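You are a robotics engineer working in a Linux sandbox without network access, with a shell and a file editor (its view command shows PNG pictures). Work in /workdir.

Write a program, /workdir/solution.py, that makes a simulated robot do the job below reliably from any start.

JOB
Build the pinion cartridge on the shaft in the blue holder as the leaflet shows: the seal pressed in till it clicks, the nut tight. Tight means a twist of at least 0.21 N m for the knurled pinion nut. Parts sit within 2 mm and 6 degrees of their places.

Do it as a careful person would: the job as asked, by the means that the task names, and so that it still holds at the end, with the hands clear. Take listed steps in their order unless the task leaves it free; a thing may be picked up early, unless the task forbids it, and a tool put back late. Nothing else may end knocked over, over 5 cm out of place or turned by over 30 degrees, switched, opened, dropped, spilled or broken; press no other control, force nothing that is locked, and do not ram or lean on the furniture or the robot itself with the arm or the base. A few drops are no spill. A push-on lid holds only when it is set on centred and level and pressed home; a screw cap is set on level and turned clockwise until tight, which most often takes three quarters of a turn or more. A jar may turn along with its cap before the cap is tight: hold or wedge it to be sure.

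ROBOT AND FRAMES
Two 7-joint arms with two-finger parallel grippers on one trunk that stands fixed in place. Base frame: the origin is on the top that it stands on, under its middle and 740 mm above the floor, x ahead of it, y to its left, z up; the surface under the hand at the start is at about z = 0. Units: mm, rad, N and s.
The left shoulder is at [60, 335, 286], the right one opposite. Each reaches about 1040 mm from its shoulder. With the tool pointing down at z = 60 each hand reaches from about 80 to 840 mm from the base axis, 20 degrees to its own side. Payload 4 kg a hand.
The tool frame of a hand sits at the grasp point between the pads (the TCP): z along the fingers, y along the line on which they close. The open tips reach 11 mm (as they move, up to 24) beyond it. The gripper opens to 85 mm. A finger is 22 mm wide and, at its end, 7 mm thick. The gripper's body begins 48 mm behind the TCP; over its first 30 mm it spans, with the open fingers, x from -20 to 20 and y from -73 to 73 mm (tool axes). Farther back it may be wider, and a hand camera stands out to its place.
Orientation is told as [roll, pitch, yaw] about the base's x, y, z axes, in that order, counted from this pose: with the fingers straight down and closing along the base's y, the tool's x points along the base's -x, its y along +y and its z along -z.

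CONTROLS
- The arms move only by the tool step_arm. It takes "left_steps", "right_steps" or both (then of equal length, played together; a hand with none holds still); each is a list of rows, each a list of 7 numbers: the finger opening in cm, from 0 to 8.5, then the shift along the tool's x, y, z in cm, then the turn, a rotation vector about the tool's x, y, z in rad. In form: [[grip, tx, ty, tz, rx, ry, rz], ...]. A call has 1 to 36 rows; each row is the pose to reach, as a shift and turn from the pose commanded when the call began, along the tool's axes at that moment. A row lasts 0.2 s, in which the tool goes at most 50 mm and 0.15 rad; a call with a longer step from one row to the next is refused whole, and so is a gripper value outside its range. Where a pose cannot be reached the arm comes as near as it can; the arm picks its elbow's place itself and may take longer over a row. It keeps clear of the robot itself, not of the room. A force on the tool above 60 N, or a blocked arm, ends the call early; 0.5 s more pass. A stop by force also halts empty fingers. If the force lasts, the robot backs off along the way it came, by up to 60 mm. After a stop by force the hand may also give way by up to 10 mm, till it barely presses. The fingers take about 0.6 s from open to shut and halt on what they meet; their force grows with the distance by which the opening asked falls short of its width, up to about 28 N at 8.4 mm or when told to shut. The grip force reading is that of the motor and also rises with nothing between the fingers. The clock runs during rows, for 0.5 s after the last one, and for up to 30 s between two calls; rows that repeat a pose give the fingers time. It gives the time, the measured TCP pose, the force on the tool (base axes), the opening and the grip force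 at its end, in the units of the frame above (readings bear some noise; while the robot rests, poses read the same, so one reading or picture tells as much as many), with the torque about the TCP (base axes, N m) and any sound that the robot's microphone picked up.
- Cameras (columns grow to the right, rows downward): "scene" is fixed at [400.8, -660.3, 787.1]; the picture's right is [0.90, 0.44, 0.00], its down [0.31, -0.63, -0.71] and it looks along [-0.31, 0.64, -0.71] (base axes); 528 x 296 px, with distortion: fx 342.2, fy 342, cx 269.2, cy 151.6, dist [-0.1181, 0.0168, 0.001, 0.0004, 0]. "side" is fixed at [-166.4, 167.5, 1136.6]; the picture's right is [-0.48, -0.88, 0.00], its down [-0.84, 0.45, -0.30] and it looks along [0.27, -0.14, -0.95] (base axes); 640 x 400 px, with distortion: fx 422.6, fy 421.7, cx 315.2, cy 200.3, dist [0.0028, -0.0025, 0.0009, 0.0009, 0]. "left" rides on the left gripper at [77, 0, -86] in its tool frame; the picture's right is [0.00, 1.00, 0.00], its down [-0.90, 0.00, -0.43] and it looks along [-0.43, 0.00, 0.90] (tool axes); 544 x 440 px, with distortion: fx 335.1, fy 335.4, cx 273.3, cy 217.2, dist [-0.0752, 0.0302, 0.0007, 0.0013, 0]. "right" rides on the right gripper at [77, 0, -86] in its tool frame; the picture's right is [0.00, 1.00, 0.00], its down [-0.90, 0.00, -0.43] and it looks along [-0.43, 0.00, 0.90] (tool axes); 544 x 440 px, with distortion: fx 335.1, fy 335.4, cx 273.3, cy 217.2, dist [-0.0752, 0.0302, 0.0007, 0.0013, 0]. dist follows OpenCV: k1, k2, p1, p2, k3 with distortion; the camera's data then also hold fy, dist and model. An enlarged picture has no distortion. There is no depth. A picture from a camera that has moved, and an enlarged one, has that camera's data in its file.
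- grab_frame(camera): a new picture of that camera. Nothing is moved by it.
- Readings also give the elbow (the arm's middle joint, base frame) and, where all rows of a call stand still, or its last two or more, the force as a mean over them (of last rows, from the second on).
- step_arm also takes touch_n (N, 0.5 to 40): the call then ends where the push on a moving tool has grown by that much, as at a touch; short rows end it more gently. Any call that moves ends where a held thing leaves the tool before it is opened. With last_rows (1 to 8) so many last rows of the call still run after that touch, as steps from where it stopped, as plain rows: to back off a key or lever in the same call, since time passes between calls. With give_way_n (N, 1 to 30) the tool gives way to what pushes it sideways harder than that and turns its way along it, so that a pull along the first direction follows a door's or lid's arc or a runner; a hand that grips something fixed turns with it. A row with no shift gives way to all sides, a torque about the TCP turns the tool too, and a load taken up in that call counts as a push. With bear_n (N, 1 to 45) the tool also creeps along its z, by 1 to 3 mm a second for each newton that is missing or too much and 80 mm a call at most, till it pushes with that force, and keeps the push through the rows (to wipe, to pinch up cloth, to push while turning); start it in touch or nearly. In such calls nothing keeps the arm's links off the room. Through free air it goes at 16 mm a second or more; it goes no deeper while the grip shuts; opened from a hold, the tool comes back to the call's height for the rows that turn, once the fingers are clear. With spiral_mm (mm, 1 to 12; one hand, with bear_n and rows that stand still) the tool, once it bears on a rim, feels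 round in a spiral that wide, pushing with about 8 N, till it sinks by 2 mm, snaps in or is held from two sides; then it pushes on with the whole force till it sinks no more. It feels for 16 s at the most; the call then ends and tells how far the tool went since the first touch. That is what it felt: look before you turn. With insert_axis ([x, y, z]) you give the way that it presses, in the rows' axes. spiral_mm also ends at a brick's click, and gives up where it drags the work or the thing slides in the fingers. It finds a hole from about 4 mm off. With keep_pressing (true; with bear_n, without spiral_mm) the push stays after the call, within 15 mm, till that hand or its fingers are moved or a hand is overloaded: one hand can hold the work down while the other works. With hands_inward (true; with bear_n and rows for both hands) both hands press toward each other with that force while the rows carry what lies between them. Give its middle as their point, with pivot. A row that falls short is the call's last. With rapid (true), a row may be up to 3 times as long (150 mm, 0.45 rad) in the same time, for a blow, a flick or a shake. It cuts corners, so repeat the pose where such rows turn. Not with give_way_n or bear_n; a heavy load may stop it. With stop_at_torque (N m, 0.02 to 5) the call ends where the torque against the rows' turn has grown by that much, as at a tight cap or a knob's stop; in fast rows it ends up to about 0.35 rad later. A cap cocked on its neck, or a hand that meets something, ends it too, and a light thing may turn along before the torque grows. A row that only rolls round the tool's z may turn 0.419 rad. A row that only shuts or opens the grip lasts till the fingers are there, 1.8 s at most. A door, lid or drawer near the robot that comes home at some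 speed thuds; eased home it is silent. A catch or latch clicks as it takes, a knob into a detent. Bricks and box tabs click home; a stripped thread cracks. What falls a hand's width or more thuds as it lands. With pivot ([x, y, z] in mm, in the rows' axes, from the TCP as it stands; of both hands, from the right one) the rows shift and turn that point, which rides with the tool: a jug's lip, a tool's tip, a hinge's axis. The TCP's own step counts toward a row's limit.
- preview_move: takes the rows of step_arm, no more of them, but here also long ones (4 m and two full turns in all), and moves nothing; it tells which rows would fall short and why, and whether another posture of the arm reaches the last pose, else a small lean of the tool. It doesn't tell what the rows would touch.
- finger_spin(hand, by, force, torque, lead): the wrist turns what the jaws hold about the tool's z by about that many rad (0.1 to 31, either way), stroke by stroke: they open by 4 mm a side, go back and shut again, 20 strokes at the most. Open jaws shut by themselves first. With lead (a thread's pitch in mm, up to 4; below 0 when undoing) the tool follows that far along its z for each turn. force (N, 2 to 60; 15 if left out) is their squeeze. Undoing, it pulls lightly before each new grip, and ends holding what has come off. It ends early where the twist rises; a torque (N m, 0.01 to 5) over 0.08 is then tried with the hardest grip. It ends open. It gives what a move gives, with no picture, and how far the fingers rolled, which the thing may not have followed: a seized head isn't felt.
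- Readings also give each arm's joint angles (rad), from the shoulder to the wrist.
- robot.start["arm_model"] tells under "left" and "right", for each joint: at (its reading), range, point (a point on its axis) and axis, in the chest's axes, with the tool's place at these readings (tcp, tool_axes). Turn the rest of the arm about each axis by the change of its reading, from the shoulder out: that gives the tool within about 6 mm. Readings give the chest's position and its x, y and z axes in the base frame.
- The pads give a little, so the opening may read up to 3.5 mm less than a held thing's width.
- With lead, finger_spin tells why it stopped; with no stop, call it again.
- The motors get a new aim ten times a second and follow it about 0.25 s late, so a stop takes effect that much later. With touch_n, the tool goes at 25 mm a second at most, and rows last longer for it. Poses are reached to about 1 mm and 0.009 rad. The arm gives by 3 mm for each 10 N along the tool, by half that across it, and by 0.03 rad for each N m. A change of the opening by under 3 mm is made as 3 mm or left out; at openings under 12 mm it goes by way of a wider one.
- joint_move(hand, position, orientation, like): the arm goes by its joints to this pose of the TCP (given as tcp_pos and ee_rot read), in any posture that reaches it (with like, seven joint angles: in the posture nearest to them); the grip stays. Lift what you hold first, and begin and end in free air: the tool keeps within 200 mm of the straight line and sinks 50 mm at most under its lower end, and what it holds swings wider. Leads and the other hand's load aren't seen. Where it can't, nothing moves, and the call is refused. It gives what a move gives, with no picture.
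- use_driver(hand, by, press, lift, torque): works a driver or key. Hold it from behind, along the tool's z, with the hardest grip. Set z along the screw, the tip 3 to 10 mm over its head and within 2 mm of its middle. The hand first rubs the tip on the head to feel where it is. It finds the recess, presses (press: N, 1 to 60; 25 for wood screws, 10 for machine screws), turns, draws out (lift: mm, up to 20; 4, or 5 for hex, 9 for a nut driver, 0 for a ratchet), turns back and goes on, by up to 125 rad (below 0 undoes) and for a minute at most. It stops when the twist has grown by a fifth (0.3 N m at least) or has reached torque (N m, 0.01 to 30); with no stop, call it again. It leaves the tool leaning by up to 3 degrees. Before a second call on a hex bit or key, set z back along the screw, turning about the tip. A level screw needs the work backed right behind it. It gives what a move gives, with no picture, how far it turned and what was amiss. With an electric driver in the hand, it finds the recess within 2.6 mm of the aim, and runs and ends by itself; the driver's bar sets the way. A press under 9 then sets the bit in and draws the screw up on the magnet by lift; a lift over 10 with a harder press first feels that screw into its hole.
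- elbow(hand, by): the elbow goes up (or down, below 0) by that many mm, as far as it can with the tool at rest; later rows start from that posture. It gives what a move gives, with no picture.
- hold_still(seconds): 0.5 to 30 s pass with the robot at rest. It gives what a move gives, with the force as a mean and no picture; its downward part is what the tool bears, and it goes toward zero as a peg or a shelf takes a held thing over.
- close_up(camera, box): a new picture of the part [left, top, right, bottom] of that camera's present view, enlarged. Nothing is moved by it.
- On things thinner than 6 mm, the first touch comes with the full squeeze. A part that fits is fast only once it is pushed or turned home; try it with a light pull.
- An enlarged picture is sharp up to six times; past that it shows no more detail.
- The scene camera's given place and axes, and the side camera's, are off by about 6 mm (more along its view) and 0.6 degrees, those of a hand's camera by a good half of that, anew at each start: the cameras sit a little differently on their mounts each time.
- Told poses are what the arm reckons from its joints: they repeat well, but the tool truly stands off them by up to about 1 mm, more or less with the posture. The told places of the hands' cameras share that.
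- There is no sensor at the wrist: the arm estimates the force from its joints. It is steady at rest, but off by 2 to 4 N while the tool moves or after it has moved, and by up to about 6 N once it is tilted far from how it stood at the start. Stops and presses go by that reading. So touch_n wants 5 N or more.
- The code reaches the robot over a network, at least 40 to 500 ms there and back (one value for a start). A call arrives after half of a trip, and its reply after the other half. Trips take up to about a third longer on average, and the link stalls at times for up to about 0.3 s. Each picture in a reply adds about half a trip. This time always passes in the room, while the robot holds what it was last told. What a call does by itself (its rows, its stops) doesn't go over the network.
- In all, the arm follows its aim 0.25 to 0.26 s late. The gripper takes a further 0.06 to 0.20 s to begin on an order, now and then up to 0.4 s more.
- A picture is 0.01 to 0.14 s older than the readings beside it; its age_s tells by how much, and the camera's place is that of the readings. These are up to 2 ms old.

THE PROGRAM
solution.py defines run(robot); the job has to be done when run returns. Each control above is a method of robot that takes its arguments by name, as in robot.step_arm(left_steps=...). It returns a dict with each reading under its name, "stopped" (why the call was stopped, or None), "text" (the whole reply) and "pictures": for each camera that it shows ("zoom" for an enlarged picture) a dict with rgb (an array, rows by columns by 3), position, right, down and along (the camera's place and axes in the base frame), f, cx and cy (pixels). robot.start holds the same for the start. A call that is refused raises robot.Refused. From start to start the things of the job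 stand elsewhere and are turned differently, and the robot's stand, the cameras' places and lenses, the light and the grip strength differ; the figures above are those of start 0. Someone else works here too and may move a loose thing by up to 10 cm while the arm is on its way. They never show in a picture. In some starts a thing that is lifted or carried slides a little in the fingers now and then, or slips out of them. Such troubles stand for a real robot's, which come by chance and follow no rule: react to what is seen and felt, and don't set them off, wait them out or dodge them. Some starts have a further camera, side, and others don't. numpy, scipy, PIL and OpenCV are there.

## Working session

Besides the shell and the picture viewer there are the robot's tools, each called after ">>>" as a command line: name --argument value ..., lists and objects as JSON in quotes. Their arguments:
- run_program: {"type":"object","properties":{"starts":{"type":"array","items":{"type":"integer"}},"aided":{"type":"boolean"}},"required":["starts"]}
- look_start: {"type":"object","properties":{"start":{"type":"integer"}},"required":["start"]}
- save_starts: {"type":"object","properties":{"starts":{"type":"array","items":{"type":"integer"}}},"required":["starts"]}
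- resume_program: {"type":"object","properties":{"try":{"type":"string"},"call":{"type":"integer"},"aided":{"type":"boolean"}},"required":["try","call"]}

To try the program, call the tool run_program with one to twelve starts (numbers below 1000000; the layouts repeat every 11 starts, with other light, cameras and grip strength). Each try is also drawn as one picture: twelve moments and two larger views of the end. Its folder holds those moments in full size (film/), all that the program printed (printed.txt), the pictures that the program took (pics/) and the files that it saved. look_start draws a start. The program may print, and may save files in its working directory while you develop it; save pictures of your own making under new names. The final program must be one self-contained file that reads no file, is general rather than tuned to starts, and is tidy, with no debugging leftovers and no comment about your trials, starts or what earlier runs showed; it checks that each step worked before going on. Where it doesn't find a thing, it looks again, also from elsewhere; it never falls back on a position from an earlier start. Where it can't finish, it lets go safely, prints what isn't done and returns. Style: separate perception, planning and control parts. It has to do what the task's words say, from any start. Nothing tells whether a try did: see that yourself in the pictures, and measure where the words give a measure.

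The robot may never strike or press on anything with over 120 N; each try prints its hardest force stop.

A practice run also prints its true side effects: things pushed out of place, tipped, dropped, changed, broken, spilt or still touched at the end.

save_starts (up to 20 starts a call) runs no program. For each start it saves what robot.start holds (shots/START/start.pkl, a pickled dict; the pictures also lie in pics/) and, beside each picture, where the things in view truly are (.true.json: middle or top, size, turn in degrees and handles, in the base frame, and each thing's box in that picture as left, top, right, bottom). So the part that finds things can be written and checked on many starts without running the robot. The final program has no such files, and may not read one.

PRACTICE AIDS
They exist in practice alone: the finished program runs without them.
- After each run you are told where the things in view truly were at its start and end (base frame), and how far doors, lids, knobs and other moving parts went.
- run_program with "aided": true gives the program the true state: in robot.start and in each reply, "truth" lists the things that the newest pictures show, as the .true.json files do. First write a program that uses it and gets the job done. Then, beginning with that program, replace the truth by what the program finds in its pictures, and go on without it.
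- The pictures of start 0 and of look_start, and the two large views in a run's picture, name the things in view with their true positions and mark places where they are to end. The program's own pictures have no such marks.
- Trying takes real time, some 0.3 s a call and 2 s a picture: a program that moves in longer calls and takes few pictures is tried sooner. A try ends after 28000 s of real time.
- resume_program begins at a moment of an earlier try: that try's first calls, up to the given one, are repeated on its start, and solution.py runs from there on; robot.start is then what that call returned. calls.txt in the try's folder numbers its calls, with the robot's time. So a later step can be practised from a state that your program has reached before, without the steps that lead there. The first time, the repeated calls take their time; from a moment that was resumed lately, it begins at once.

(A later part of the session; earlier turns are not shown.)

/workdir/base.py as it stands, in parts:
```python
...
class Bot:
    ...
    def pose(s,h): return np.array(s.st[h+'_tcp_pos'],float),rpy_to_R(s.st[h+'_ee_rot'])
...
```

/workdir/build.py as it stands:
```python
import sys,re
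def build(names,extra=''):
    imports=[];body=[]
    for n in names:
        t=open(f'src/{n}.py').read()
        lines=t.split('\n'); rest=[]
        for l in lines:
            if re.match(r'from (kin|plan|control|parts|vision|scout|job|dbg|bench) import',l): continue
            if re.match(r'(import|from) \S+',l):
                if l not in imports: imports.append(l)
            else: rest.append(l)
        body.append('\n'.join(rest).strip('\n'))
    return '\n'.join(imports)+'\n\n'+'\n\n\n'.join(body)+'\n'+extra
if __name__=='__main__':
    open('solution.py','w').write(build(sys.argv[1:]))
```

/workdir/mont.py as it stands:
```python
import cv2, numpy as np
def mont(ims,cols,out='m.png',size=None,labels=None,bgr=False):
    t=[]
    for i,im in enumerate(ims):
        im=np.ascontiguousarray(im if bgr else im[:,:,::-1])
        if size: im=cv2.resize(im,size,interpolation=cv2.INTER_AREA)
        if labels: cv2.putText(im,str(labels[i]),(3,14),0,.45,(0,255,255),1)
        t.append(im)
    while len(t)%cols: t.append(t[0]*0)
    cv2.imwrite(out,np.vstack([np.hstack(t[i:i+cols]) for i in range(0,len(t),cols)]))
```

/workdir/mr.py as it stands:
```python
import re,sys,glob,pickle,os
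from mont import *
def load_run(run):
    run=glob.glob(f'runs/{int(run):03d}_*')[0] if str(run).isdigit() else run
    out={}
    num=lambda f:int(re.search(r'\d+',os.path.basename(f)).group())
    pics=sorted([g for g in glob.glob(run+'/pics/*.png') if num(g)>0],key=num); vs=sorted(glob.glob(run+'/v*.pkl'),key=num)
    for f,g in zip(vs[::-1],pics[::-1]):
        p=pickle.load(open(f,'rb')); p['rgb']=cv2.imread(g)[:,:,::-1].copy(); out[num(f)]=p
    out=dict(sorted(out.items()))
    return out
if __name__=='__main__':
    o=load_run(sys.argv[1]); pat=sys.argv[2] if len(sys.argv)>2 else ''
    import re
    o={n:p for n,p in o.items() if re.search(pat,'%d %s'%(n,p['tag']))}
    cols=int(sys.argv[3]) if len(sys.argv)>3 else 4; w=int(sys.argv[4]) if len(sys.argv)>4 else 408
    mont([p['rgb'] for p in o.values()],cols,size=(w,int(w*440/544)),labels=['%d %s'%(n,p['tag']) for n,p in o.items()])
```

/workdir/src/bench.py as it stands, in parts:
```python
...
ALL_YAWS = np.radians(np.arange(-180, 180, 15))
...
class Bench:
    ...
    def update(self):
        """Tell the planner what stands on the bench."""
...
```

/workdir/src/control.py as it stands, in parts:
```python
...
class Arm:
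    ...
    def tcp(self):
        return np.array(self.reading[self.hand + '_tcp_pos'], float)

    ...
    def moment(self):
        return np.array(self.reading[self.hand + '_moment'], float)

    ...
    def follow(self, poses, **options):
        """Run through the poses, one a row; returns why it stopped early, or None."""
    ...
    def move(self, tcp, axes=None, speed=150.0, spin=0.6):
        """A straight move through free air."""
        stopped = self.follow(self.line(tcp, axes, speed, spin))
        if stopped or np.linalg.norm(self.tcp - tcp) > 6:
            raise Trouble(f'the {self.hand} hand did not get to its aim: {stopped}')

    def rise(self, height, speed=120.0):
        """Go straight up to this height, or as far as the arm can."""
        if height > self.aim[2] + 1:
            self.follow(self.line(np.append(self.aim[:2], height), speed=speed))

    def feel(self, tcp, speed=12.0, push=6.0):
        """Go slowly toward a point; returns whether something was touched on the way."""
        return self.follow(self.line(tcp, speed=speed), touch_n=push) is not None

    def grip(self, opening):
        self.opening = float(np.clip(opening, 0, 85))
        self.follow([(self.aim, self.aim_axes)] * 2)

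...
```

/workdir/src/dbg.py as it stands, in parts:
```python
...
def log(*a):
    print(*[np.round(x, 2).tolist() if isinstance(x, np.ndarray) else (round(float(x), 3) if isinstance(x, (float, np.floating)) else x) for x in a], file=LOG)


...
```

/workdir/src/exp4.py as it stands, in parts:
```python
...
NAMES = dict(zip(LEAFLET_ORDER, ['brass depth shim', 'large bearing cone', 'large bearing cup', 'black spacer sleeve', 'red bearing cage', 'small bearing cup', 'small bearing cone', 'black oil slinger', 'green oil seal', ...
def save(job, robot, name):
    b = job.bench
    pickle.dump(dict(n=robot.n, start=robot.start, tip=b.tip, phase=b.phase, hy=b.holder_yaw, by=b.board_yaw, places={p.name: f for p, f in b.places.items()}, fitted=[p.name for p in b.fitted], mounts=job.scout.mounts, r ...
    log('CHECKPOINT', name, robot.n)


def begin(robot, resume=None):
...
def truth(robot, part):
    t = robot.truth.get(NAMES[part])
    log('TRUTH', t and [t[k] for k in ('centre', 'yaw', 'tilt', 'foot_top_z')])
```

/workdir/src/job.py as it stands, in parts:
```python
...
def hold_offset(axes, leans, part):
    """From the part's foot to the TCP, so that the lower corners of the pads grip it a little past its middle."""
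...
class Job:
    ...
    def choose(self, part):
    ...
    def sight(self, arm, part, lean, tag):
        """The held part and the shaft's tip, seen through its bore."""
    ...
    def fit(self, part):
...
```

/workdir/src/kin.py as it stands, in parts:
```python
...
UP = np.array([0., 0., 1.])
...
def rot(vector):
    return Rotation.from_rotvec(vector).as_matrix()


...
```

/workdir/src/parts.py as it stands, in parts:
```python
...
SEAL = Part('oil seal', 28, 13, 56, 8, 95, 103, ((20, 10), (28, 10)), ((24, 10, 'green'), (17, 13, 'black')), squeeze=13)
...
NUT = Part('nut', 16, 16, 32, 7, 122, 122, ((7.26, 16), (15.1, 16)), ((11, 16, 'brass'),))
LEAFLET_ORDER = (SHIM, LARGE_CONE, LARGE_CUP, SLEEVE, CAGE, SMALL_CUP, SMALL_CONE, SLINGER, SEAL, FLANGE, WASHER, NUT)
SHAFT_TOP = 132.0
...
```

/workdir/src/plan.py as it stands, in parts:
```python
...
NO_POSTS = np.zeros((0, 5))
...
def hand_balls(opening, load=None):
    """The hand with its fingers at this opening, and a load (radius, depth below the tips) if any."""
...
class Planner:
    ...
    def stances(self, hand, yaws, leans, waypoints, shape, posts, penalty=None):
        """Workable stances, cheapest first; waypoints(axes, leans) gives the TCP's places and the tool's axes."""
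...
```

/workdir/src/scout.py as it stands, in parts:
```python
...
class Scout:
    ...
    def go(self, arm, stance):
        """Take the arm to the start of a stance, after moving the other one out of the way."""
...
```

```bash
cd /workdir && cat > lg.sh <<'E'
#!/bin/bash
# lg.sh RUN [from-regex] : compact log
f=$(ls -d runs/$(printf %03d $1)_*)/log.txt
sed -n "/${2:-.}/,${3:+/$3/}${3:-\$}p" $f 2>/dev/null
E
cat > lg.py <<'E'
import sys,re,glob
f=glob.glob('runs/%03d_*/log.txt'%int(sys.argv[1]))[0]; a=sys.argv[2] if len(sys.argv)>2 else ''; b=sys.argv[3] if len(sys.argv)>3 and sys.argv[3] else 'ZZZZ'; calls=len(sys.argv)>4
on=False
for l in open(f):
    if not on and re.search(a,l): on=True
    elif on and re.search(b,l): break
    if on and (calls or not l.startswith('  ')) and not re.search('hold_still|close_up|grab_frame',l):
        l=re.sub(r'(\.\d\d\d)\d+',r'\1',l.rstrip()); l=re.sub(r'; the commanded pose.*?(\||$)','',l).replace('step_arm ','').replace(', ',',').replace('the force on the tool changed by as much as was asked','touch')
        print(l[:330])
E
python3 lg.py 20 hover '' c; python3 mr.py 20 'align|down|after' 5 380
```

```text
hover [89.59,-81.74,-0.69] 0.974 [0.990,0.959]
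   293 left  t 416.8 [85.9,-87.8,43.5] [-0.002,0.523,-2.1] F [-0.1,0.4,-0.5] M [-0.19,0.04,-0.13] w 69.9 0.1
   294 left {'touch_n': 6.0} t 418.2 [86.0,-87.9,26.5] [-0.002,0.523,-2.098] F [-1.1,1.4,-0.4] M [-0.22,-0.16,-0.18] w 69.9 0.0
around [89.63,-81.63,-0.69] 0.961 False
   297 left  t 420.9 [85.5,-88.9,27.9] [-0.002,0.521,-2.099] F [-0.1,1.8,1.3] M [-0.32,-0.02,-0.17] w 44.4 2.7
   298 left  t 421.8 [86.4,-87.5,41.8] [-0.002,0.522,-2.099] F [-0.6,1.1,-1.8] M [-0.19,0.04,-0.26] w 44.0 1.8
   299 left  t 422.8 [86.4,-87.2,76.8] [-0.002,0.521,-2.098] F [1.1,1.8,-2.6] M [-0.36,0.12,-0.31] w 44.0 2.3
   300 joint_move left  t 424.3 [85.8,-88.2,186.8] [-0.002,0.521,-2.099] F [1.3,1.6,-1.9] M [-0.12,0.24,-0.19] w 44.0 2.2
   301 joint_move left  t 425.6 [177.9,-35.9,191.7] [-0.004,0.518,-2.092] F [-1.0,1.5,-1.1] M [-0.28,0.0,-0.32] w 44.0 2.3
   302 left  t 426.4 [177.7,-36.9,167.7] [-0.002,0.52,-2.091] F [1.2,0.8,-0.7] M [-0.23,0.23,-0.14] w 44.0 2.9
sight held [0.17,1.35,-1.36] [0.97,-0.32] 0.89 tip [179.98,-30.64,132.02] 0.928
miss [-1.44,-1.37,-0.0] 0.0
   305 left  t 429.1 [175.9,-38.1,166.2] [-0.002,0.52,-2.092] F [-0.2,-0.6,-1.8] M [-0.02,0.04,-0.13] w 44.0 2.4
sight held [0.51,0.58,-0.98] [1.11,-0.38] 0.902 tip [180.01,-30.67,132.02] 0.963
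miss [0.04,0.57,-0.0] 0.0
   308 left  t 431.7 [175.7,-37.2,165.3] [-0.002,0.52,-2.093] F [0.7,1.6,-1.1] M [-0.23,0.16,-0.08] w 44.0 2.6
sight held [0.49,0.48,-1.0] [1.1,-0.34] 0.893 tip [179.97,-30.72,132.0] 0.944
miss [0.21,-0.27,-0.0] 0.0
   311 left {'touch_n': 6.0} t 436.8 [176.2,-37.4,128.7] [-0.002,0.52,-2.092] F [-0.4,1.5,1.2] M [-0.4,0.17,-0.26] w 54.0 27.7
down 100.947 wanted 100.5 False
sight held [0.02,-0.08,0.46] [1.22,-0.37] 0.878 tip [180.19,-30.59,132.02] 0.978
   314 left  t 439.2 [176.1,-37.4,128.7] [-0.002,0.518,-2.093] F [-0.6,1.7,0.7] M [-0.38,0.13,-0.26] w 69.9 0.0
   315 left  t 440.0 [175.9,-36.8,149.7] [0.0,0.518,-2.093] F [0.8,2.3,0.5] M [-0.38,0.13,-0.44] w 69.9 0.0
inspect oil seal [0.32,-1.24,0.69] [0.1,-0.1] 0.984 tip [179.99,-30.58,132.0] 0.979 30.25 0.264
   318 left  t 442.3 [177.4,-36.9,192.5] [0.0,0.517,-2.091] F [0.3,0.4,-0.1] M [-0.3,0.08,-0.15] w 70.3 0.1
TRUTH [[181.0,-32.0,103.0],-75.0,0,[97.0,109.0]]
   319 left  t 443.8 [177.1,-36.9,192.0] [0.005,0.525,-2.089] F [0.2,0.8,-0.3] M [-0.33,0.08,-0.11] w 42.2 0.0
   320 joint_move left  t 444.7 [179.2,-32.1,189.9] [0.005,0.525,-2.089] F [0.5,1.3,-1.0] M [-0.32,-0.02,-0.15] w 42.5 0.0
   321 left  t 445.6 [178.6,-31.5,143.4] [0.005,0.527,-2.089] F [0.3,0.0,-0.5] M [-0.13,0.08,-0.09] w 42.2 0.1
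   322 left {'touch_n': 6.0} t 447.9 [179.0,-32.2,130.5] [0.003,0.525,-2.089] F [0.4,1.7,0.6] M [-0.34,0.12,-0.07] w 42.5 0.3 stopped in row 9 (left hand): touch
   323 left {'bear_n': 8} t 450.1 [179.8,-31.2,130.1] [0.004,0.52,-2.091] F [-1.1,0.6,8.4] M [-0.36,0.26,0.01] w 42.9 1.3
pressed 8 105.374 {'stopped': None,'time_s': 450.1,'pictures': {}}
   324 left {'bear_n': 14} t 452.3 [180.3,-31.0,129.7] [-0.002,0.516,-2.094] F [-3.1,-0.2,15.2] M [-0.41,0.16,-0.09] w 43.7 3.4
pressed 14 104.974 {'stopped': None,'time_s': 452.3,'pictures': {}}
   325 left {'bear_n': 20} t 454.5 [180.6,-31.1,128.3] [-0.003,0.513,-2.096] F [-3.8,-2.2,19.8] M [-0.23,0.37,0.01] w 44.0 4.4 heard: snap
pressed 20 103.574 {'stopped': None,'time_s': 454.5,'heard': 'snap','pictures': {}}
   326 left {'bear_n': 27} t 456.6 [181.0,-30.9,128.1] [-0.004,0.51,-2.098] F [-4.0,-3.0,26.7] M [-0.26,0.55,0.05] w 44.8 6.8
pressed 27 103.374 {'stopped': None,'time_s': 456.6,'pictures': {}}
   327 left {'bear_n': 35} t 458.8 [181.1,-30.2,127.9] [-0.003,0.503,-2.101] F [-6.1,-5.6,35.6] M [-0.31,0.62,0.02] w 45.5 9.2
pressed 35 103.174 {'stopped': None,'time_s': 458.8,'pictures': {}}
   328 left  t 459.9 [182.3,-24.5,169.2] [-0.002,0.522,-2.096] F [0.7,1.7,-0.3] M [-0.31,0.21,-0.21] w 42.2 0.0 stopped in row 3 (left hand): the held thing left the tool
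```

View /workdir/m.png

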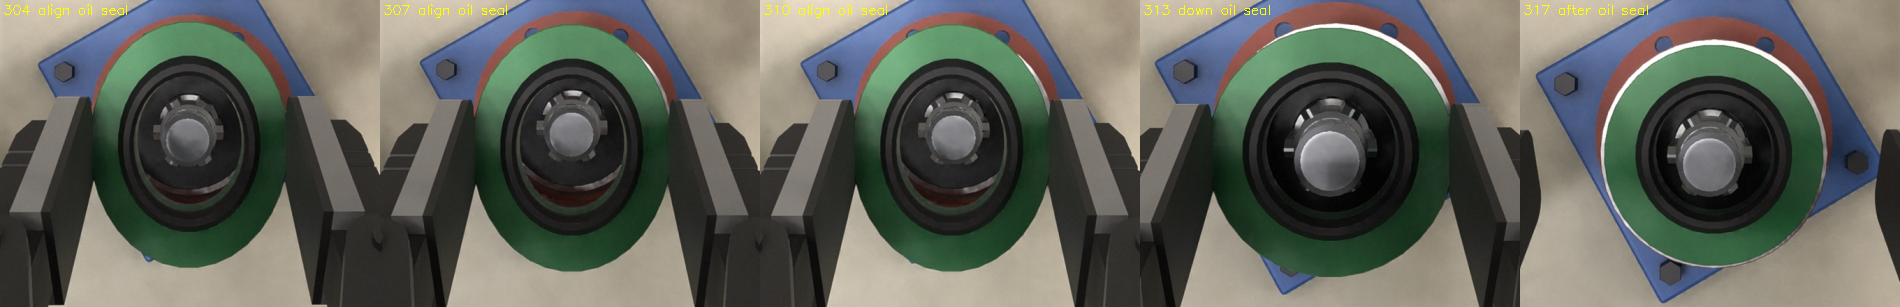

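```bash
cd /workdir && cat > src/exp6.py <<'E'
def run(robot):
    robot, job = begin(robot, '/workdir/runs/018_start0/ck_8.pk')
    robot.n = 328
    del job.bench.places[SEAL]
    job.bench.fitted.append(SEAL)
    job.bench.update()
    job.arms['left'].rise(200)
    for i, part in list(enumerate(LEAFLET_ORDER))[9:11]:
        log('=====', part.name)
        save(job, robot, i)
        job.fit(part)
        truth(robot, part)
    save(job, robot, 11)
E
python3 build.py kin parts plan bench control vision dbg scout job exp4 exp6; tail -3 runs/020_start0/calls.txt
```

```text
326 456.6 s step_arm
327 458.8 s step_arm
328 459.9 s step_arm
```

>>> resume_program --try "runs/020_start0" --call 328 --aided true

```text
start 0: the program ran to its end; ended at 535 s after 65 calls; force stops 0; side effects: none; picture: runs/021_start0/film.png
truly, at the start (base frame, mm): brass depth shim middle [57.0, 237.0, 16.0], turned -101.0 degrees; large bearing cone middle [201.0, 56.0, 8.0], turned -56.0 degrees; large bearing cup middle [142.0, 145.0, 7.0], turned -68.0 degrees; black spacer sleeve middle [163.0, 240.0, 11.0], turned -126.0 degrees; red bearing cage middle [319.0, 92.0, 30.0], turned -87.0 degrees; small bearing cup middle [164.0, -121.0, 6.0], turned -93.0 degrees; small bearing cone middle [151.0, -262.0, 8.0], turned -102.0 degrees; black oil slinger middle [45.0, 176.0, 16.0], turned -101.0 degrees; splined drive flange middle [255.0, -227.0, 13.0], turned -62.0 degrees; pinion washer middle [33.0, 119.0, 17.0], turned -101.0 degrees; green oil seal middle [90.0, -81.0, 6.0], turned -75.0 degrees; knurled pinion nut middle [158.0, -329.0, 8.0], turned -62.0 degrees; pinion leaflet middle [514.0, -67.0, 133.0], turned -84.0 degrees; pinion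 shaft middle [180.0, -30.0, 70.0], turned -90.0 degrees; white tray middle [305.0, 585.0, 13.0], turned -90.0 degrees
truly, at the end (base frame, mm): red bearing cage middle [180.0, -31.0, 74.0], turned -91.0 degrees; black oil slinger middle [180.0, -30.0, 93.0], turned -92.0 degrees; splined drive flange middle [180.0, -31.0, 107.0], turned -30.0 degrees; pinion washer middle [180.0, -30.0, 121.0], turned -94.0 degrees; green oil seal middle [180.0, -31.0, 102.0], turned -76.0 degrees; knurled pinion nut middle [158.0, -329.0, 8.0], turned -62.0 degrees; pinion shaft middle [180.0, -30.0, 70.0], turned -90.0 degrees; shim board middle [45.0, 176.0, 8.0], turned -101.0 degrees; pinion leaflet middle [514.0, -67.0, 133.0], turned -84.0 degrees
```

```bash
cd /workdir && python3 lg.py 21; python3 mr.py 21 'align|down|after' 5 380
```

```text
===== drive flange
CHECKPOINT 9 329
hover [254.94,-227.16,-0.22] 0.914 [0.910]
around [255.24,-227.21,-0.88] 0.929 False
sight held [-0.43,-0.07,-0.5] [0.1,0.53] 0.978 tip [180.18,-30.68,132.02] 0.972
miss [-0.75,-0.03,-0.0] -0.5
sight held [0.01,0.06,-1.25] [0.17,0.49] 0.978 tip [179.95,-30.62,132.02] 0.923
miss [0.28,-0.74,-0.0] 0.5
sight held [-0.36,-0.26,-0.78] [0.11,0.57] 0.977 tip [180.09,-30.6,132.04] 0.893
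miss [-0.7,0.44,-0.0] -0.5
sight held [-0.43,-0.3,-0.77] [0.1,0.56] 0.979 tip [180.12,-30.6,132.01] 0.966
miss [0.5,-0.09,-0.0] 0.5
down 93.785 wanted 93.5 False
sight held [-0.34,-0.08,-0.89] [0.3,0.58] 0.973 tip [179.92,-30.55,131.99] 0.989
inspect drive flange [-0.03,-0.25,-0.96] [0.07,0.16] 0.965 tip [180.29,-30.63,132.0] 0.988 30.25 0.526
TRUTH [[180.0,-31.0,107.0],-30.0,0,[94.0,119.0]]
===== washer
CHECKPOINT 10 364
hover [32.89,119.13,14.42] 0.995 [1.0,0.990]
around [32.98,119.32,14.43] 0.994 False
sight held [0.29,0.15,-1.02] [0.02,0.06] 0.96 tip [180.86,-30.26,131.97] 0.989
miss [0.47,0.08,-0.0] 0.0
sight held [0.11,0.25,-1.03] [0.01,0.05] 0.96 tip [180.9,-30.31,131.97] 0.99
miss [-0.08,-0.08,-0.0] 0.0
down 125.638 wanted 125.5 False
sight held [0.52,0.25,-0.7] [0.02,0.01] 0.961 tip [181.16,-30.26,131.99] 0.992
inspect washer [-0.01,0.21,-0.23] [-0.01,0.01] 0.996 tip [180.87,-30.35,131.99] 0.99 15.75 0.007
TRUTH [[180.0,-30.0,121.0],-94.0,0,[119.0,122.0]]
CHECKPOINT 11 393
```

View /workdir/m.png

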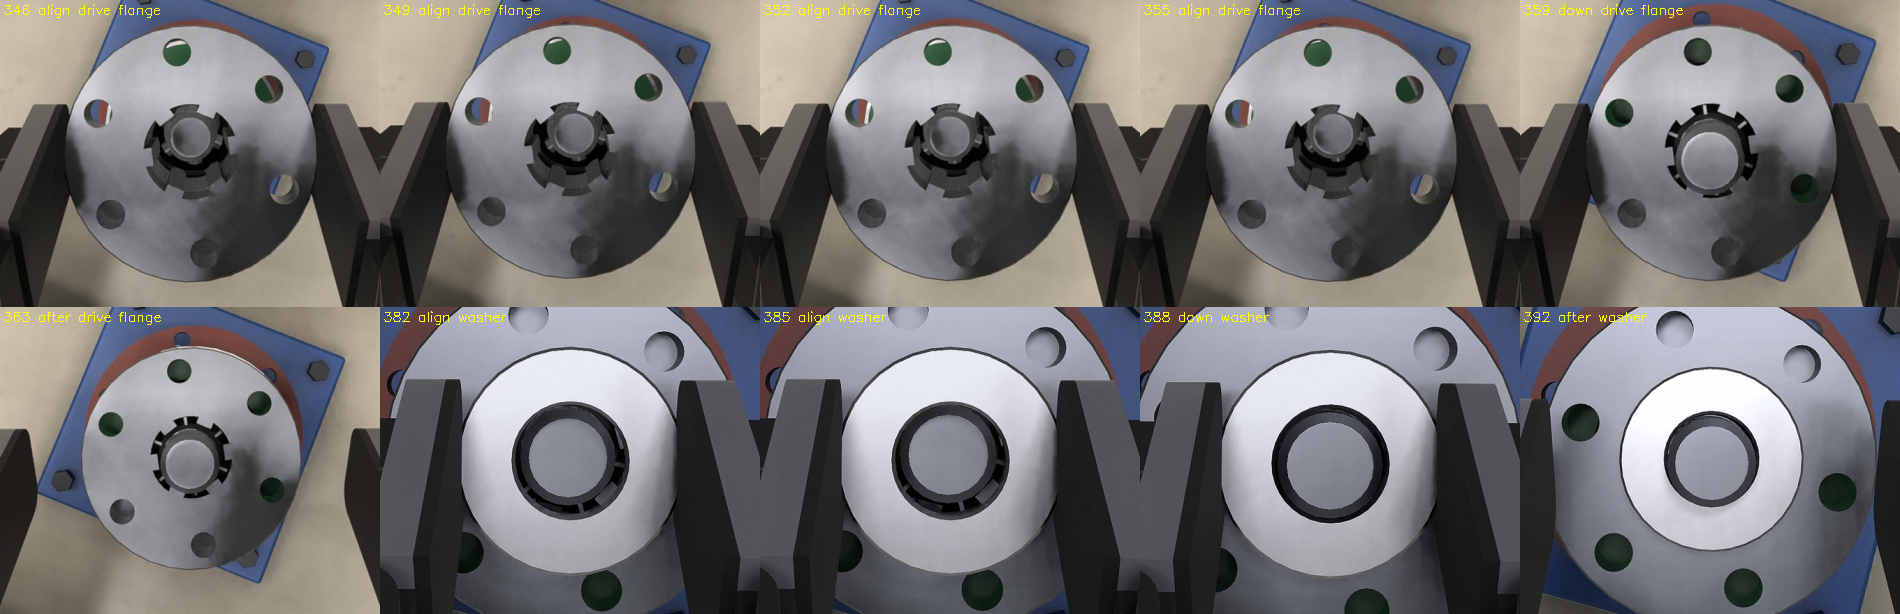

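```bash
cd /workdir && cat > src/exp6.py <<'E'
def run(robot):
    robot, job = begin(robot, '/workdir/runs/021_start0/ck_11.pk')
    part, bench = NUT, job.bench
    pick, place = job.choose(part)
    arm = job.arms[pick.hand]
    job.pick(part, pick)
    half = 0.75

    def waypoints(axes, leans):
        turns = rot(np.array([half, half, 0, -half])[:, None] * UP) @ axes
        return bench.axis + hold_offset(turns, leans + np.zeros(4), part) + np.array([165, 122, 122, 122])[:, None] * UP, turns
    st = job.planner.stances(arm.hand, ALL_YAWS, [pick.lean], waypoints, hand_balls(44), NO_POSTS)
    stance = st[0]
    log('stance', stance.cost, stance.postures)
    job.scout.go(arm, stance)
    arm.move(stance.points[0] - 24 * UP)
    for _ in range(4):
        view, held, tip = job.sight(arm, part, stance.lean, 'align')
        bench.tip = np.append(tip.foot[:2], SHAFT_TOP)
        miss = (bench.tip - held.foot) * [1, 1, 0]
        log('miss', miss)
        if np.linalg.norm(miss) < 0.4:
            break
        aim = arm.aim + miss * 0.7
        aim[2] += 138 - held.foot[2]
        arm.follow([(aim + 6 * UP, arm.aim_axes)] * 2 + [(aim + 3 * UP, arm.aim_axes), (aim, arm.aim_axes)])
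    above = arm.tcp[2] - held.foot[2]
    touched = arm.feel(np.append(arm.aim[:2], 120 + above), speed=6)
    log('down', arm.tcp[2] - above, touched)
    job.sight(arm, part, stance.lean, 'down')
    truth(robot, part)
    save(job, robot, 12)
    pivot = bench.axis + (arm.aim - arm.tcp) * [1, 1, 0]

    def turn(angle, **o):
        n = int(np.ceil(abs(angle) / 0.12))
        return arm.follow([(pivot + rot(a * UP) @ (arm.aim - pivot), rot(a * UP) @ arm.aim_axes) for a in np.arange(1, n + 1) / n * angle], **o)
    for k in range(8):
        log('=== stroke', k)
        try:
            for _ in range(3):
                turn(-2 * half / 3)
            job.sight(arm, part, stance.lean, 'stroke %d' % k)
            truth(robot, part)
            arm.grip(44)
            turn(2 * half)
            arm.grip(14)
        except Trouble as e:
            log(e)
E
python3 build.py kin parts plan bench control vision dbg scout job exp4 exp6
```

```text
(no output)
```

>>> resume_program --try "runs/021_start0" --call 393 --aided true

```text
start 0: the program ran to its end; ended at 673 s after 90 calls; force stops 0; side effects: pc nut is still touched; picture: runs/022_start0/film.png
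truly, at the start (base frame, mm): brass depth shim middle [57.0, 237.0, 16.0], turned -101.0 degrees; large bearing cone middle [201.0, 56.0, 8.0], turned -56.0 degrees; large bearing cup middle [142.0, 145.0, 7.0], turned -68.0 degrees; black spacer sleeve middle [163.0, 240.0, 11.0], turned -126.0 degrees; red bearing cage middle [319.0, 92.0, 30.0], turned -87.0 degrees; small bearing cup middle [164.0, -121.0, 6.0], turned -93.0 degrees; small bearing cone middle [151.0, -262.0, 8.0], turned -102.0 degrees; black oil slinger middle [45.0, 176.0, 16.0], turned -101.0 degrees; splined drive flange middle [255.0, -227.0, 13.0], turned -62.0 degrees; pinion washer middle [33.0, 119.0, 17.0], turned -101.0 degrees; green oil seal middle [90.0, -81.0, 6.0], turned -75.0 degrees; knurled pinion nut middle [158.0, -329.0, 8.0], turned -62.0 degrees; pinion leaflet middle [514.0, -67.0, 133.0], turned -84.0 degrees; pinion shaft middle [180.0, -30.0, 70.0], turned -90.0 degrees; white tray middle [305.0, 585.0, 13.0], turned -90.0 degrees
truly, at the end (base frame, mm): red bearing cage middle [180.0, -30.0, 74.0], turned -93.0 degrees; black oil slinger middle [180.0, -30.0, 93.0], turned -95.0 degrees; splined drive flange middle [180.0, -30.0, 107.0], turned -32.0 degrees; pinion washer middle [181.0, -30.0, 121.0], turned -96.0 degrees; green oil seal middle [180.0, -30.0, 102.0], turned -78.0 degrees; knurled pinion nut middle [180.0, -30.0, 135.0], turned -45.0 degrees; pinion shaft middle [180.0, -30.0, 70.0], turned -93.0 degrees; shim board middle [45.0, 176.0, 8.0], turned -101.0 degrees; pinion leaflet middle [514.0, -67.0, 133.0], turned -84.0 degrees
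```

```bash
cd /workdir && python3 lg.py 22 stance '' c | grep -v "^sight" | cut -c1-170 | head -60; python3 mr.py 22 'align|down|stroke [07]' 5 380
```

```text
stance 0.0 [[0.8,0.31,0.0,2.06,-0.69,0.91,2.06],[0.78,0.4,-0.02,2.12,-0.76,0.79,2.18],[0.83,0.59,-0.1,1.75,-0.39,1.16,2.44],[0.97,0.73,-0.22,1.48,-0.06,1.43,2.74]]
   406 joint_move left  t 562.9 [187.7,-23.6,243.9] [-0.002,0.522,0.754] F [-2.7,0.5,-1.0] M [0.03,-0.4,0.22] w 31.8 27.7
   407 joint_move left  t 564.0 [187.4,-24.2,193.7] [0.0,0.522,0.754] F [-2.4,1.2,-0.4] M [0.08,-0.33,0.37] w 31.8 27.7
   408 left  t 564.8 [187.0,-23.8,169.9] [0.0,0.524,0.754] F [-1.4,0.7,-0.5] M [0.02,-0.18,0.27] w 31.8 28.1
miss [-0.21,-0.5,-0.0]
   411 left  t 567.5 [187.4,-24.7,167.1] [0.0,0.522,0.754] F [-2.4,-0.4,0.6] M [0.21,-0.35,0.25] w 31.8 27.3
miss [-0.32,0.27,-0.0]
   414 left  t 570.1 [187.1,-24.7,166.2] [0.0,0.522,0.754] F [-1.1,-0.1,-1.2] M [0.1,-0.06,0.16] w 31.8 28.2
miss [0.02,0.28,-0.0]
   417 left {'touch_n': 6.0} t 573.7 [187.0,-24.3,158.5] [0.0,0.522,0.754] F [-1.1,0.5,-0.9] M [0.19,-0.08,0.07] w 31.8 28.3 stopped in row 9 (left hand): touch
down 129.76 True
TRUTH [[180.0,-30.0,138.0],-79.0,0,[130.0,146.0]]
CHECKPOINT 12 419
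=== stroke 0
   420 left  t 576.5 [189.0,-28.2,158.5] [-0.002,0.522,0.25] F [-0.9,-1.6,-0.8] M [0.2,-0.07,-0.03] w 31.8 27.8
   421 left  t 578.1 [189.1,-32.7,158.3] [-0.002,0.522,-0.248] F [0.0,-1.5,-3.1] M [0.12,0.2,-0.06] w 31.8 28.0
   422 left  t 579.7 [186.9,-36.8,158.2] [-0.004,0.522,-0.75] F [-3.8,0.5,-4.0] M [-0.14,0.03,0.07] w 31.8 28.4
TRUTH [[180.0,-30.0,137.0],-165.0,0,[129.0,145.0]]
   425 left  t 582.1 [187.6,-37.1,159.0] [-0.004,0.522,-0.752] F [-0.8,0.9,-0.8] M [-0.07,0.19,-0.04] w 44.0 0.0
   426 left  t 585.3 [187.3,-23.6,158.9] [0.005,0.522,0.754] F [-0.2,0.2,0.7] M [0.17,0.09,0.11] w 44.0 0.0
   427 left  t 586.6 [187.3,-24.0,159.0] [0.007,0.523,0.754] F [-2.1,-0.8,1.5] M [0.32,0.05,0.0] w 31.8 27.4
=== stroke 1
   428 left  t 588.2 [189.9,-28.1,158.7] [0.004,0.525,0.255] F [-2.2,-0.4,-0.1] M [0.01,-0.07,0.16] w 31.8 27.9
   429 left  t 589.8 [189.7,-33.0,158.4] [0.002,0.525,-0.25] F [-1.7,-1.7,0.0] M [0.03,-0.04,0.04] w 31.8 27.7
   430 left  t 591.4 [187.4,-37.0,158.3] [0.002,0.525,-0.749] F [-2.4,-1.4,0.9] M [0.0,-0.08,-0.07] w 31.8 27.9
TRUTH [[180.0,-30.0,137.0],109.0,0,[129.0,145.0]]
   433 left  t 593.9 [187.5,-36.9,158.3] [0.002,0.526,-0.747] F [-0.6,1.4,0.0] M [-0.07,0.08,0.0] w 44.0 0.0
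   434 left  t 597.0 [187.4,-24.0,158.4] [-0.001,0.524,0.752] F [-0.2,-1.0,0.0] M [0.31,-0.06,-0.13] w 44.0 0.0
   435 left  t 598.4 [187.4,-23.8,158.4] [-0.001,0.524,0.752] F [-0.7,-1.1,-0.8] M [0.23,-0.13,-0.06] w 31.4 28.2
=== stroke 2
   436 left  t 600.0 [189.6,-28.1,158.1] [-0.002,0.52,0.253] F [-1.7,0.7,0.0] M [-0.11,-0.06,0.29] w 31.4 28.0
   437 left  t 601.6 [189.6,-32.9,158.4] [-0.004,0.522,-0.253] F [-1.6,-0.7,1.4] M [-0.14,-0.03,0.13] w 31.4 27.6
   438 left  t 603.1 [187.6,-37.2,158.1] [-0.002,0.522,-0.756] F [-2.7,-0.4,-0.6] M [-0.14,-0.05,-0.07] w 31.4 27.7
TRUTH [[180.0,-30.0,137.0],23.0,0,[128.0,145.0]]
   441 left  t 605.6 [187.9,-36.8,158.6] [-0.004,0.522,-0.754] F [-1.7,-0.7,-0.9] M [0.18,-0.01,-0.16] w 44.0 0.1
   442 left  t 608.8 [187.9,-23.5,158.3] [0.004,0.52,0.754] F [-1.7,0.1,-0.1] M [0.1,-0.16,0.18] w 44.0 0.0
   443 left  t 610.0 [187.8,-23.4,158.4] [0.002,0.52,0.752] F [-2.4,0.0,-0.2] M [0.17,-0.18,0.15] w 31.4 27.4
=== stroke 3
   444 left  t 612.3 [189.9,-28.3,158.5] [0.004,0.516,0.254] F [0.8,1.6,-2.7] M [-0.06,-0.13,0.2] w 31.1 28.3
   445 left  t 613.9 [190.1,-33.2,158.3] [0.0,0.52,-0.248] F [-0.6,-1.7,1.0] M [-0.15,-0.19,0.0] w 31.1 28.0
   446 left  t 615.5 [187.6,-37.3,158.3] [-0.002,0.52,-0.753] F [-1.3,-0.6,-3.2] M [-0.24,0.03,0.02] w 31.1 27.8
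TRUTH [[180.0,-30.0,136.0],-60.0,0,[128.0,144.0]]
   449 left  t 619.3 [187.4,-37.5,157.0] [-0.002,0.522,-0.753] F [-1.3,0.9,-0.6] M [-0.06,0.17,0.0] w 44.4 0.1
   450 left  t 622.5 [187.9,-24.6,159.2] [-0.002,0.524,0.754] F [-1.1,-1.0,0.2] M [0.2,-0.05,-0.01] w 44.4 0.0
   451 left  t 623.7 [187.3,-23.7,159.2] [-0.002,0.525,0.754] F [-2.4,0.7,1.2] M [0.3,-0.14,-0.02] w 31.1 28.1
=== stroke 4
   452 left  t 625.2 [189.7,-28.1,159.1] [-0.002,0.525,0.249] F [-3.2,1.4,0.2] M [0.18,-0.23,-0.02] w 31.1 27.6
   453 left  t 627.0 [189.6,-32.9,159.3] [-0.002,0.523,-0.25] F [-3.6,0.6,-0.1] M [-0.1,-0.05,0.1] w 31.1 27.8
   454 left  t 628.6 [187.3,-36.8,158.8] [-0.004,0.522,-0.752] F [-2.6,-0.7,1.1] M [-0.11,0.08,-0.08] w 31.1 27.2
TRUTH [[180.0,-30.0,136.0],-146.0,0,[128.0,144.0]]
   457 left  t 631.3 [188.3,-36.6,158.8] [-0.003,0.522,-0.75] F [-1.7,-0.2,-1.0] M [0.12,0.06,-0.24] w 44.4 0.1
   458 left  t 634.5 [187.7,-23.9,158.9] [-0.001,0.522,0.753] F [-1.3,0.4,-0.2] M [0.16,-0.04,0.06] w 44.4 0.0
   459 left  t 635.6 [187.6,-23.6,158.5] [-0.002,0.522,0.751] F [-2.8,1.9,0.2] M [0.13,-0.17,0.13] w 31.4 27.6
=== stroke 5
   460 left  t 637.2 [190.1,-28.1,158.6] [-0.002,0.522,0.249] F [-1.9,1.0,0.7] M [-0.04,0.01,0.08] w 31.4 27.9
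   461 left  t 638.8 [190.3,-32.8,158.5] [-0.002,0.524,-0.246] F [-1.3,-2.1,0.8] M [-0.06,0.0,0.11] w 31.4 27.6
   462 left  t 640.4 [187.6,-37.4,158.5] [-0.002,0.522,-0.749] F [-1.3,-1.0,0.8] M [-0.23,0.01,-0.03] w 31.4 28.3
TRUTH [[180.0,-30.0,135.0],127.0,0,[127.0,144.0]]
   465 left  t 643.0 [187.8,-37.0,158.9] [-0.002,0.522,-0.749] F [-0.4,2.2,0.1] M [-0.22,0.12,0.06] w 43.7 0.0
   466 left  t 646.2 [188.6,-24.3,158.3] [0.004,0.524,0.756] F [-1.2,0.0,-0.5] M [0.15,0.0,-0.03] w 43.7 0.0
```

View /workdir/m.png

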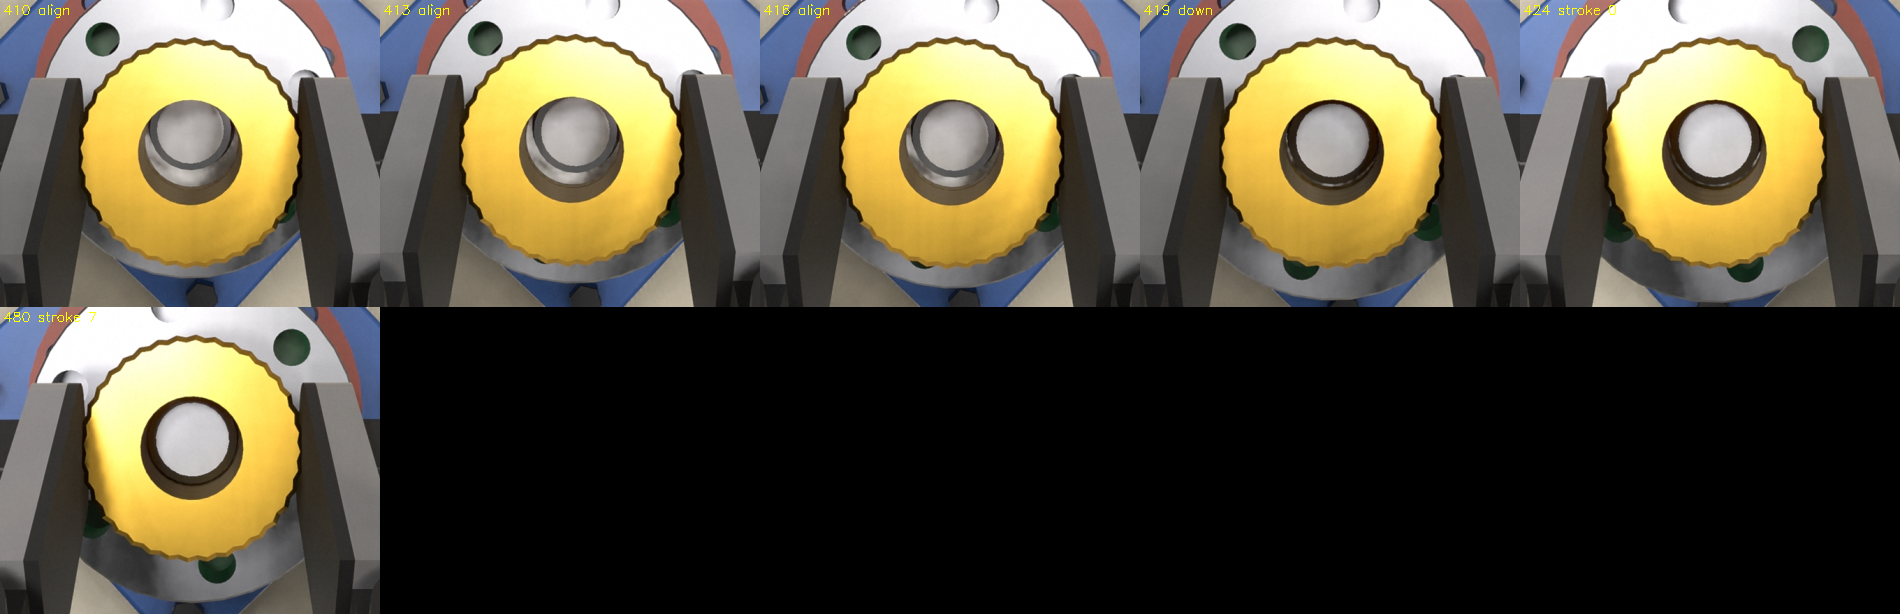

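```bash
cd /workdir && python3 lg.py 22 stance | grep  "^sight\|TRUTH" | cut -c1-170; tail -2 runs/022_start0/calls.txt
```

```text
sight held [0.17,-0.02,-0.36] [-0.01,0.1] 0.973 tip [180.33,-30.56,131.96] 0.809
sight held [-0.26,0.04,-0.16] [-0.01,0.09] 0.972 tip [180.22,-30.59,131.99] 0.967
sight held [-0.16,0.04,0.21] [-0.0,0.08] 0.974 tip [180.37,-30.58,131.97] 0.965
sight held [-0.16,0.06,-0.2] [-0.07,0.13] 0.97 tip [180.21,-30.47,132.02] 0.993
TRUTH [[180.0,-30.0,138.0],-79.0,0,[130.0,146.0]]
sight held [0.27,0.38,-0.12] [0.07,0.13] 0.987 tip [180.44,-30.32,132.04] 0.993
TRUTH [[180.0,-30.0,137.0],-165.0,0,[129.0,145.0]]
sight held [-0.31,0.59,-0.82] [0.08,0.14] 0.988 tip [180.36,-30.16,132.02] 0.994
TRUTH [[180.0,-30.0,137.0],109.0,0,[129.0,145.0]]
sight held [-0.37,0.63,-0.95] [0.05,0.04] 0.988 tip [180.5,-30.37,132.02] 0.994
TRUTH [[180.0,-30.0,137.0],23.0,0,[128.0,145.0]]
sight held [-0.74,0.84,-1.39] [0.13,0.14] 0.988 tip [180.24,-30.36,132.03] 0.994
TRUTH [[180.0,-30.0,136.0],-60.0,0,[128.0,144.0]]
sight held [-0.23,0.55,-2.24] [0.16,0.1] 0.986 tip [180.34,-30.16,132.02] 0.994
TRUTH [[180.0,-30.0,136.0],-146.0,0,[128.0,144.0]]
sight held [-0.54,0.9,-2.05] [0.11,0.12] 0.982 tip [180.37,-30.41,132.04] 0.994
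TRUTH [[180.0,-30.0,135.0],127.0,0,[127.0,144.0]]
sight held [-0.37,0.65,-2.24] [0.2,0.21] 0.987 tip [180.17,-29.78,132.03] 0.993
TRUTH [[180.0,-30.0,135.0],41.0,0,[127.0,143.0]]
sight held [-0.85,0.95,-2.4] [0.19,0.2] 0.989 tip [179.91,-29.88,132.01] 0.994
TRUTH [[180.0,-30.0,135.0],-45.0,0,[127.0,143.0]]
482 671.2 s step_arm
483 672.6 s step_arm
```

```bash
cd /workdir && cat > src/exp6.py <<'E'
def run(robot):
    robot, job = begin(robot, '/workdir/runs/022_start0/ck_12.pk')
    robot.n = 483
    part, bench = NUT, job.bench
    arm = job.arms['left']
    arm.opening = 14
    half = 0.75
    pivot = bench.axis + (arm.aim - arm.tcp) * [1, 1, 0]

    def turn(angle, dz=0, **o):
        n = int(np.ceil(abs(angle) / 0.14))
        return arm.follow([(pivot + rot(s * angle * UP) @ (arm.aim - pivot) + s * dz * UP, rot(s * angle * UP) @ arm.aim_axes) for s in np.arange(1, n + 1) / n], **o)
    for k in range(12):
        log('=== stroke', k)
        turn(-2 * half, -0.36 - 0.25 * (k < 10), stop_at_torque=0.6)
        arm.grip(44)
        turn(2 * half)
        arm.grip(14)
    job.sight(arm, part, np.radians(30), 'fine')
    truth(robot, part)
    save(job, robot, 13)
    for k in range(4):
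        for j in range(10):
            turn(-0.15)
            job.sight(arm, part, np.radians(30), 'fine')
            log('FINE', arm.moment[2], robot.truth[NAMES[NUT]]['yaw'], robot.truth[NAMES[NUT]]['foot_top_z'], robot.truth['pinion shaft']['yaw'], np.degrees(arm.reading['left_ee_rot'][2]))
        arm.grip(44)
        turn(2 * half)
        arm.grip(14)
E
python3 build.py kin parts plan bench control vision dbg scout job exp4 exp6
```

```text
(no output)
```

>>> resume_program --try "runs/022_start0" --call 483 --aided true

```text
start 0: the program ran to its end; ended at 886 s after 182 calls; force stops 0; side effects: pc nut is still touched; picture: runs/023_start0/film.png
truly, at the start (base frame, mm): brass depth shim middle [57.0, 237.0, 16.0], turned -101.0 degrees; large bearing cone middle [201.0, 56.0, 8.0], turned -56.0 degrees; large bearing cup middle [142.0, 145.0, 7.0], turned -68.0 degrees; black spacer sleeve middle [163.0, 240.0, 11.0], turned -126.0 degrees; red bearing cage middle [319.0, 92.0, 30.0], turned -87.0 degrees; small bearing cup middle [164.0, -121.0, 6.0], turned -93.0 degrees; small bearing cone middle [151.0, -262.0, 8.0], turned -102.0 degrees; black oil slinger middle [45.0, 176.0, 16.0], turned -101.0 degrees; splined drive flange middle [255.0, -227.0, 13.0], turned -62.0 degrees; pinion washer middle [33.0, 119.0, 17.0], turned -101.0 degrees; green oil seal middle [90.0, -81.0, 6.0], turned -75.0 degrees; knurled pinion nut middle [158.0, -329.0, 8.0], turned -62.0 degrees; pinion leaflet middle [514.0, -67.0, 133.0], turned -84.0 degrees; pinion shaft middle [180.0, -30.0, 70.0], turned -90.0 degrees; white tray middle [305.0, 585.0, 13.0], turned -90.0 degrees
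truly, at the end (base frame, mm): red bearing cage middle [180.0, -31.0, 73.0], turned -102.0 degrees; splined drive flange middle [180.0, -30.0, 106.0], turned -43.0 degrees; pinion washer middle [180.0, -30.0, 120.0], turned -109.0 degrees; green oil seal middle [180.0, -31.0, 101.0], turned -87.0 degrees; knurled pinion nut middle [180.0, -30.0, 129.0], turned 62.0 degrees; pinion shaft middle [180.0, -30.0, 70.0], turned -99.0 degrees; shim board middle [45.0, 176.0, 8.0], turned -101.0 degrees; pinion leaflet middle [514.0, -67.0, 133.0], turned -84.0 degrees
```

```bash
cd /workdir && python3 lg.py 23 . '' c | grep "stop_at\|FINE\|heard\|TRUTH\|CHECK\|stopped" | sed -E "s/.*(F \[.*)/\1/" | cut -c1-120
```

```text
F [-3.2,4.1,0.5] M [-0.17,0.09,-0.07] w 31.8 27.3
F [-1.3,2.1,0.0] M [0.09,0.33,-0.11] w 31.4 27.7
F [-3.0,3.7,0.8] M [-0.08,0.1,-0.07] w 31.1 27.9
F [-2.9,3.7,2.8] M [0.15,0.24,0.01] w 31.1 27.9
F [-3.1,4.9,-0.1] M [0.03,0.01,-0.04] w 31.4 28.5
F [-2.6,1.0,-0.5] M [0.5,0.18,-0.19] w 31.4 27.1
F [-4.0,2.7,1.4] M [0.19,0.0,-0.13] w 31.8 28.0
F [-1.9,3.5,0.5] M [0.08,0.2,0.06] w 31.8 27.6
F [-2.5,3.7,1.2] M [0.02,0.19,-0.11] w 31.4 27.4
F [-3.3,2.9,3.1] M [0.25,0.22,-0.12] w 31.1 28.3
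F [-2.8,4.3,0.4] M [-0.12,0.02,0.02] w 31.1 27.9
F [-3.3,2.6,1.0] M [0.19,-0.18,-0.12] w 31.4 28.6
TRUTH [[181.0,-30.0,130.0],7.0,0,[122.0,138.0]]
CHECKPOINT 13 533
FINE 0.26 -1.0 [122.0,138.0] -95.0 34.779
FINE 0.07 -10.0 [122.0,138.0] -95.0 25.84
FINE 0.15 -19.0 [122.0,138.0] -95.0 17.418
FINE 0.08 -27.0 [122.0,138.0] -95.0 8.709
FINE 0.08 -36.0 [122.0,139.0] -95.0 0.401
FINE 0.02 -45.0 [122.0,138.0] -95.0 -8.594
FINE -0.02 -53.0 [122.0,138.0] -95.0 -17.017
FINE -0.02 -62.0 [122.0,138.0] -95.0 -25.497
FINE 0.0 -70.0 [122.0,138.0] -94.0 -34.206
FINE -0.05 -79.0 [122.0,138.0] -94.0 -42.915
FINE 0.17 -88.0 [122.0,138.0] -94.0 34.492
FINE 0.1 -97.0 [122.0,138.0] -94.0 25.726
FINE -0.07 -106.0 [122.0,138.0] -94.0 17.074
FINE 0.09 -114.0 [122.0,138.0] -94.0 8.48
FINE 0.0 -122.0 [122.0,138.0] -94.0 0.172
FINE 0.05 -131.0 [122.0,138.0] -94.0 -8.537
FINE 0.08 -140.0 [122.0,138.0] -94.0 -17.189
FINE 0.05 -148.0 [122.0,138.0] -94.0 -25.898
FINE -0.01 -157.0 [122.0,138.0] -95.0 -34.148
FINE -0.03 -165.0 [122.0,138.0] -95.0 -42.743
FINE 0.21 -174.0 [122.0,138.0] -96.0 34.779
FINE 0.22 178.0 [122.0,138.0] -97.0 26.012
FINE 0.23 169.0 [122.0,138.0] -97.0 17.418
FINE 0.16 161.0 [122.0,138.0] -97.0 8.824
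FINE 0.31 152.0 [122.0,138.0] -97.0 0.057
FINE 0.13 144.0 [122.0,138.0] -97.0 -8.021
FINE 0.07 136.0 [122.0,138.0] -97.0 -16.616
FINE -0.02 135.0 [122.0,138.0] -97.0 -25.554
FINE 0.1 130.0 [121.0,138.0] -97.0 -33.976
FINE 0.16 123.0 [121.0,138.0] -97.0 -42.284
FINE 0.23 114.0 [121.0,137.0] -98.0 34.721
FINE 0.27 106.0 [121.0,137.0] -98.0 26.127
FINE 0.35 97.0 [121.0,137.0] -98.0 17.876
FINE 0.34 89.0 [121.0,137.0] -98.0 9.397
FINE 0.34 80.0 [121.0,137.0] -98.0 0.802
FINE 0.36 72.0 [121.0,137.0] -98.0 -8.021
FINE 0.28 64.0 [121.0,137.0] -98.0 -16.215
FINE 0.27 62.0 [121.0,137.0] -99.0 -25.21
FINE 0.04 62.0 [121.0,137.0] -99.0 -33.805
FINE 0.12 62.0 [121.0,137.0] -99.0 -42.513
```

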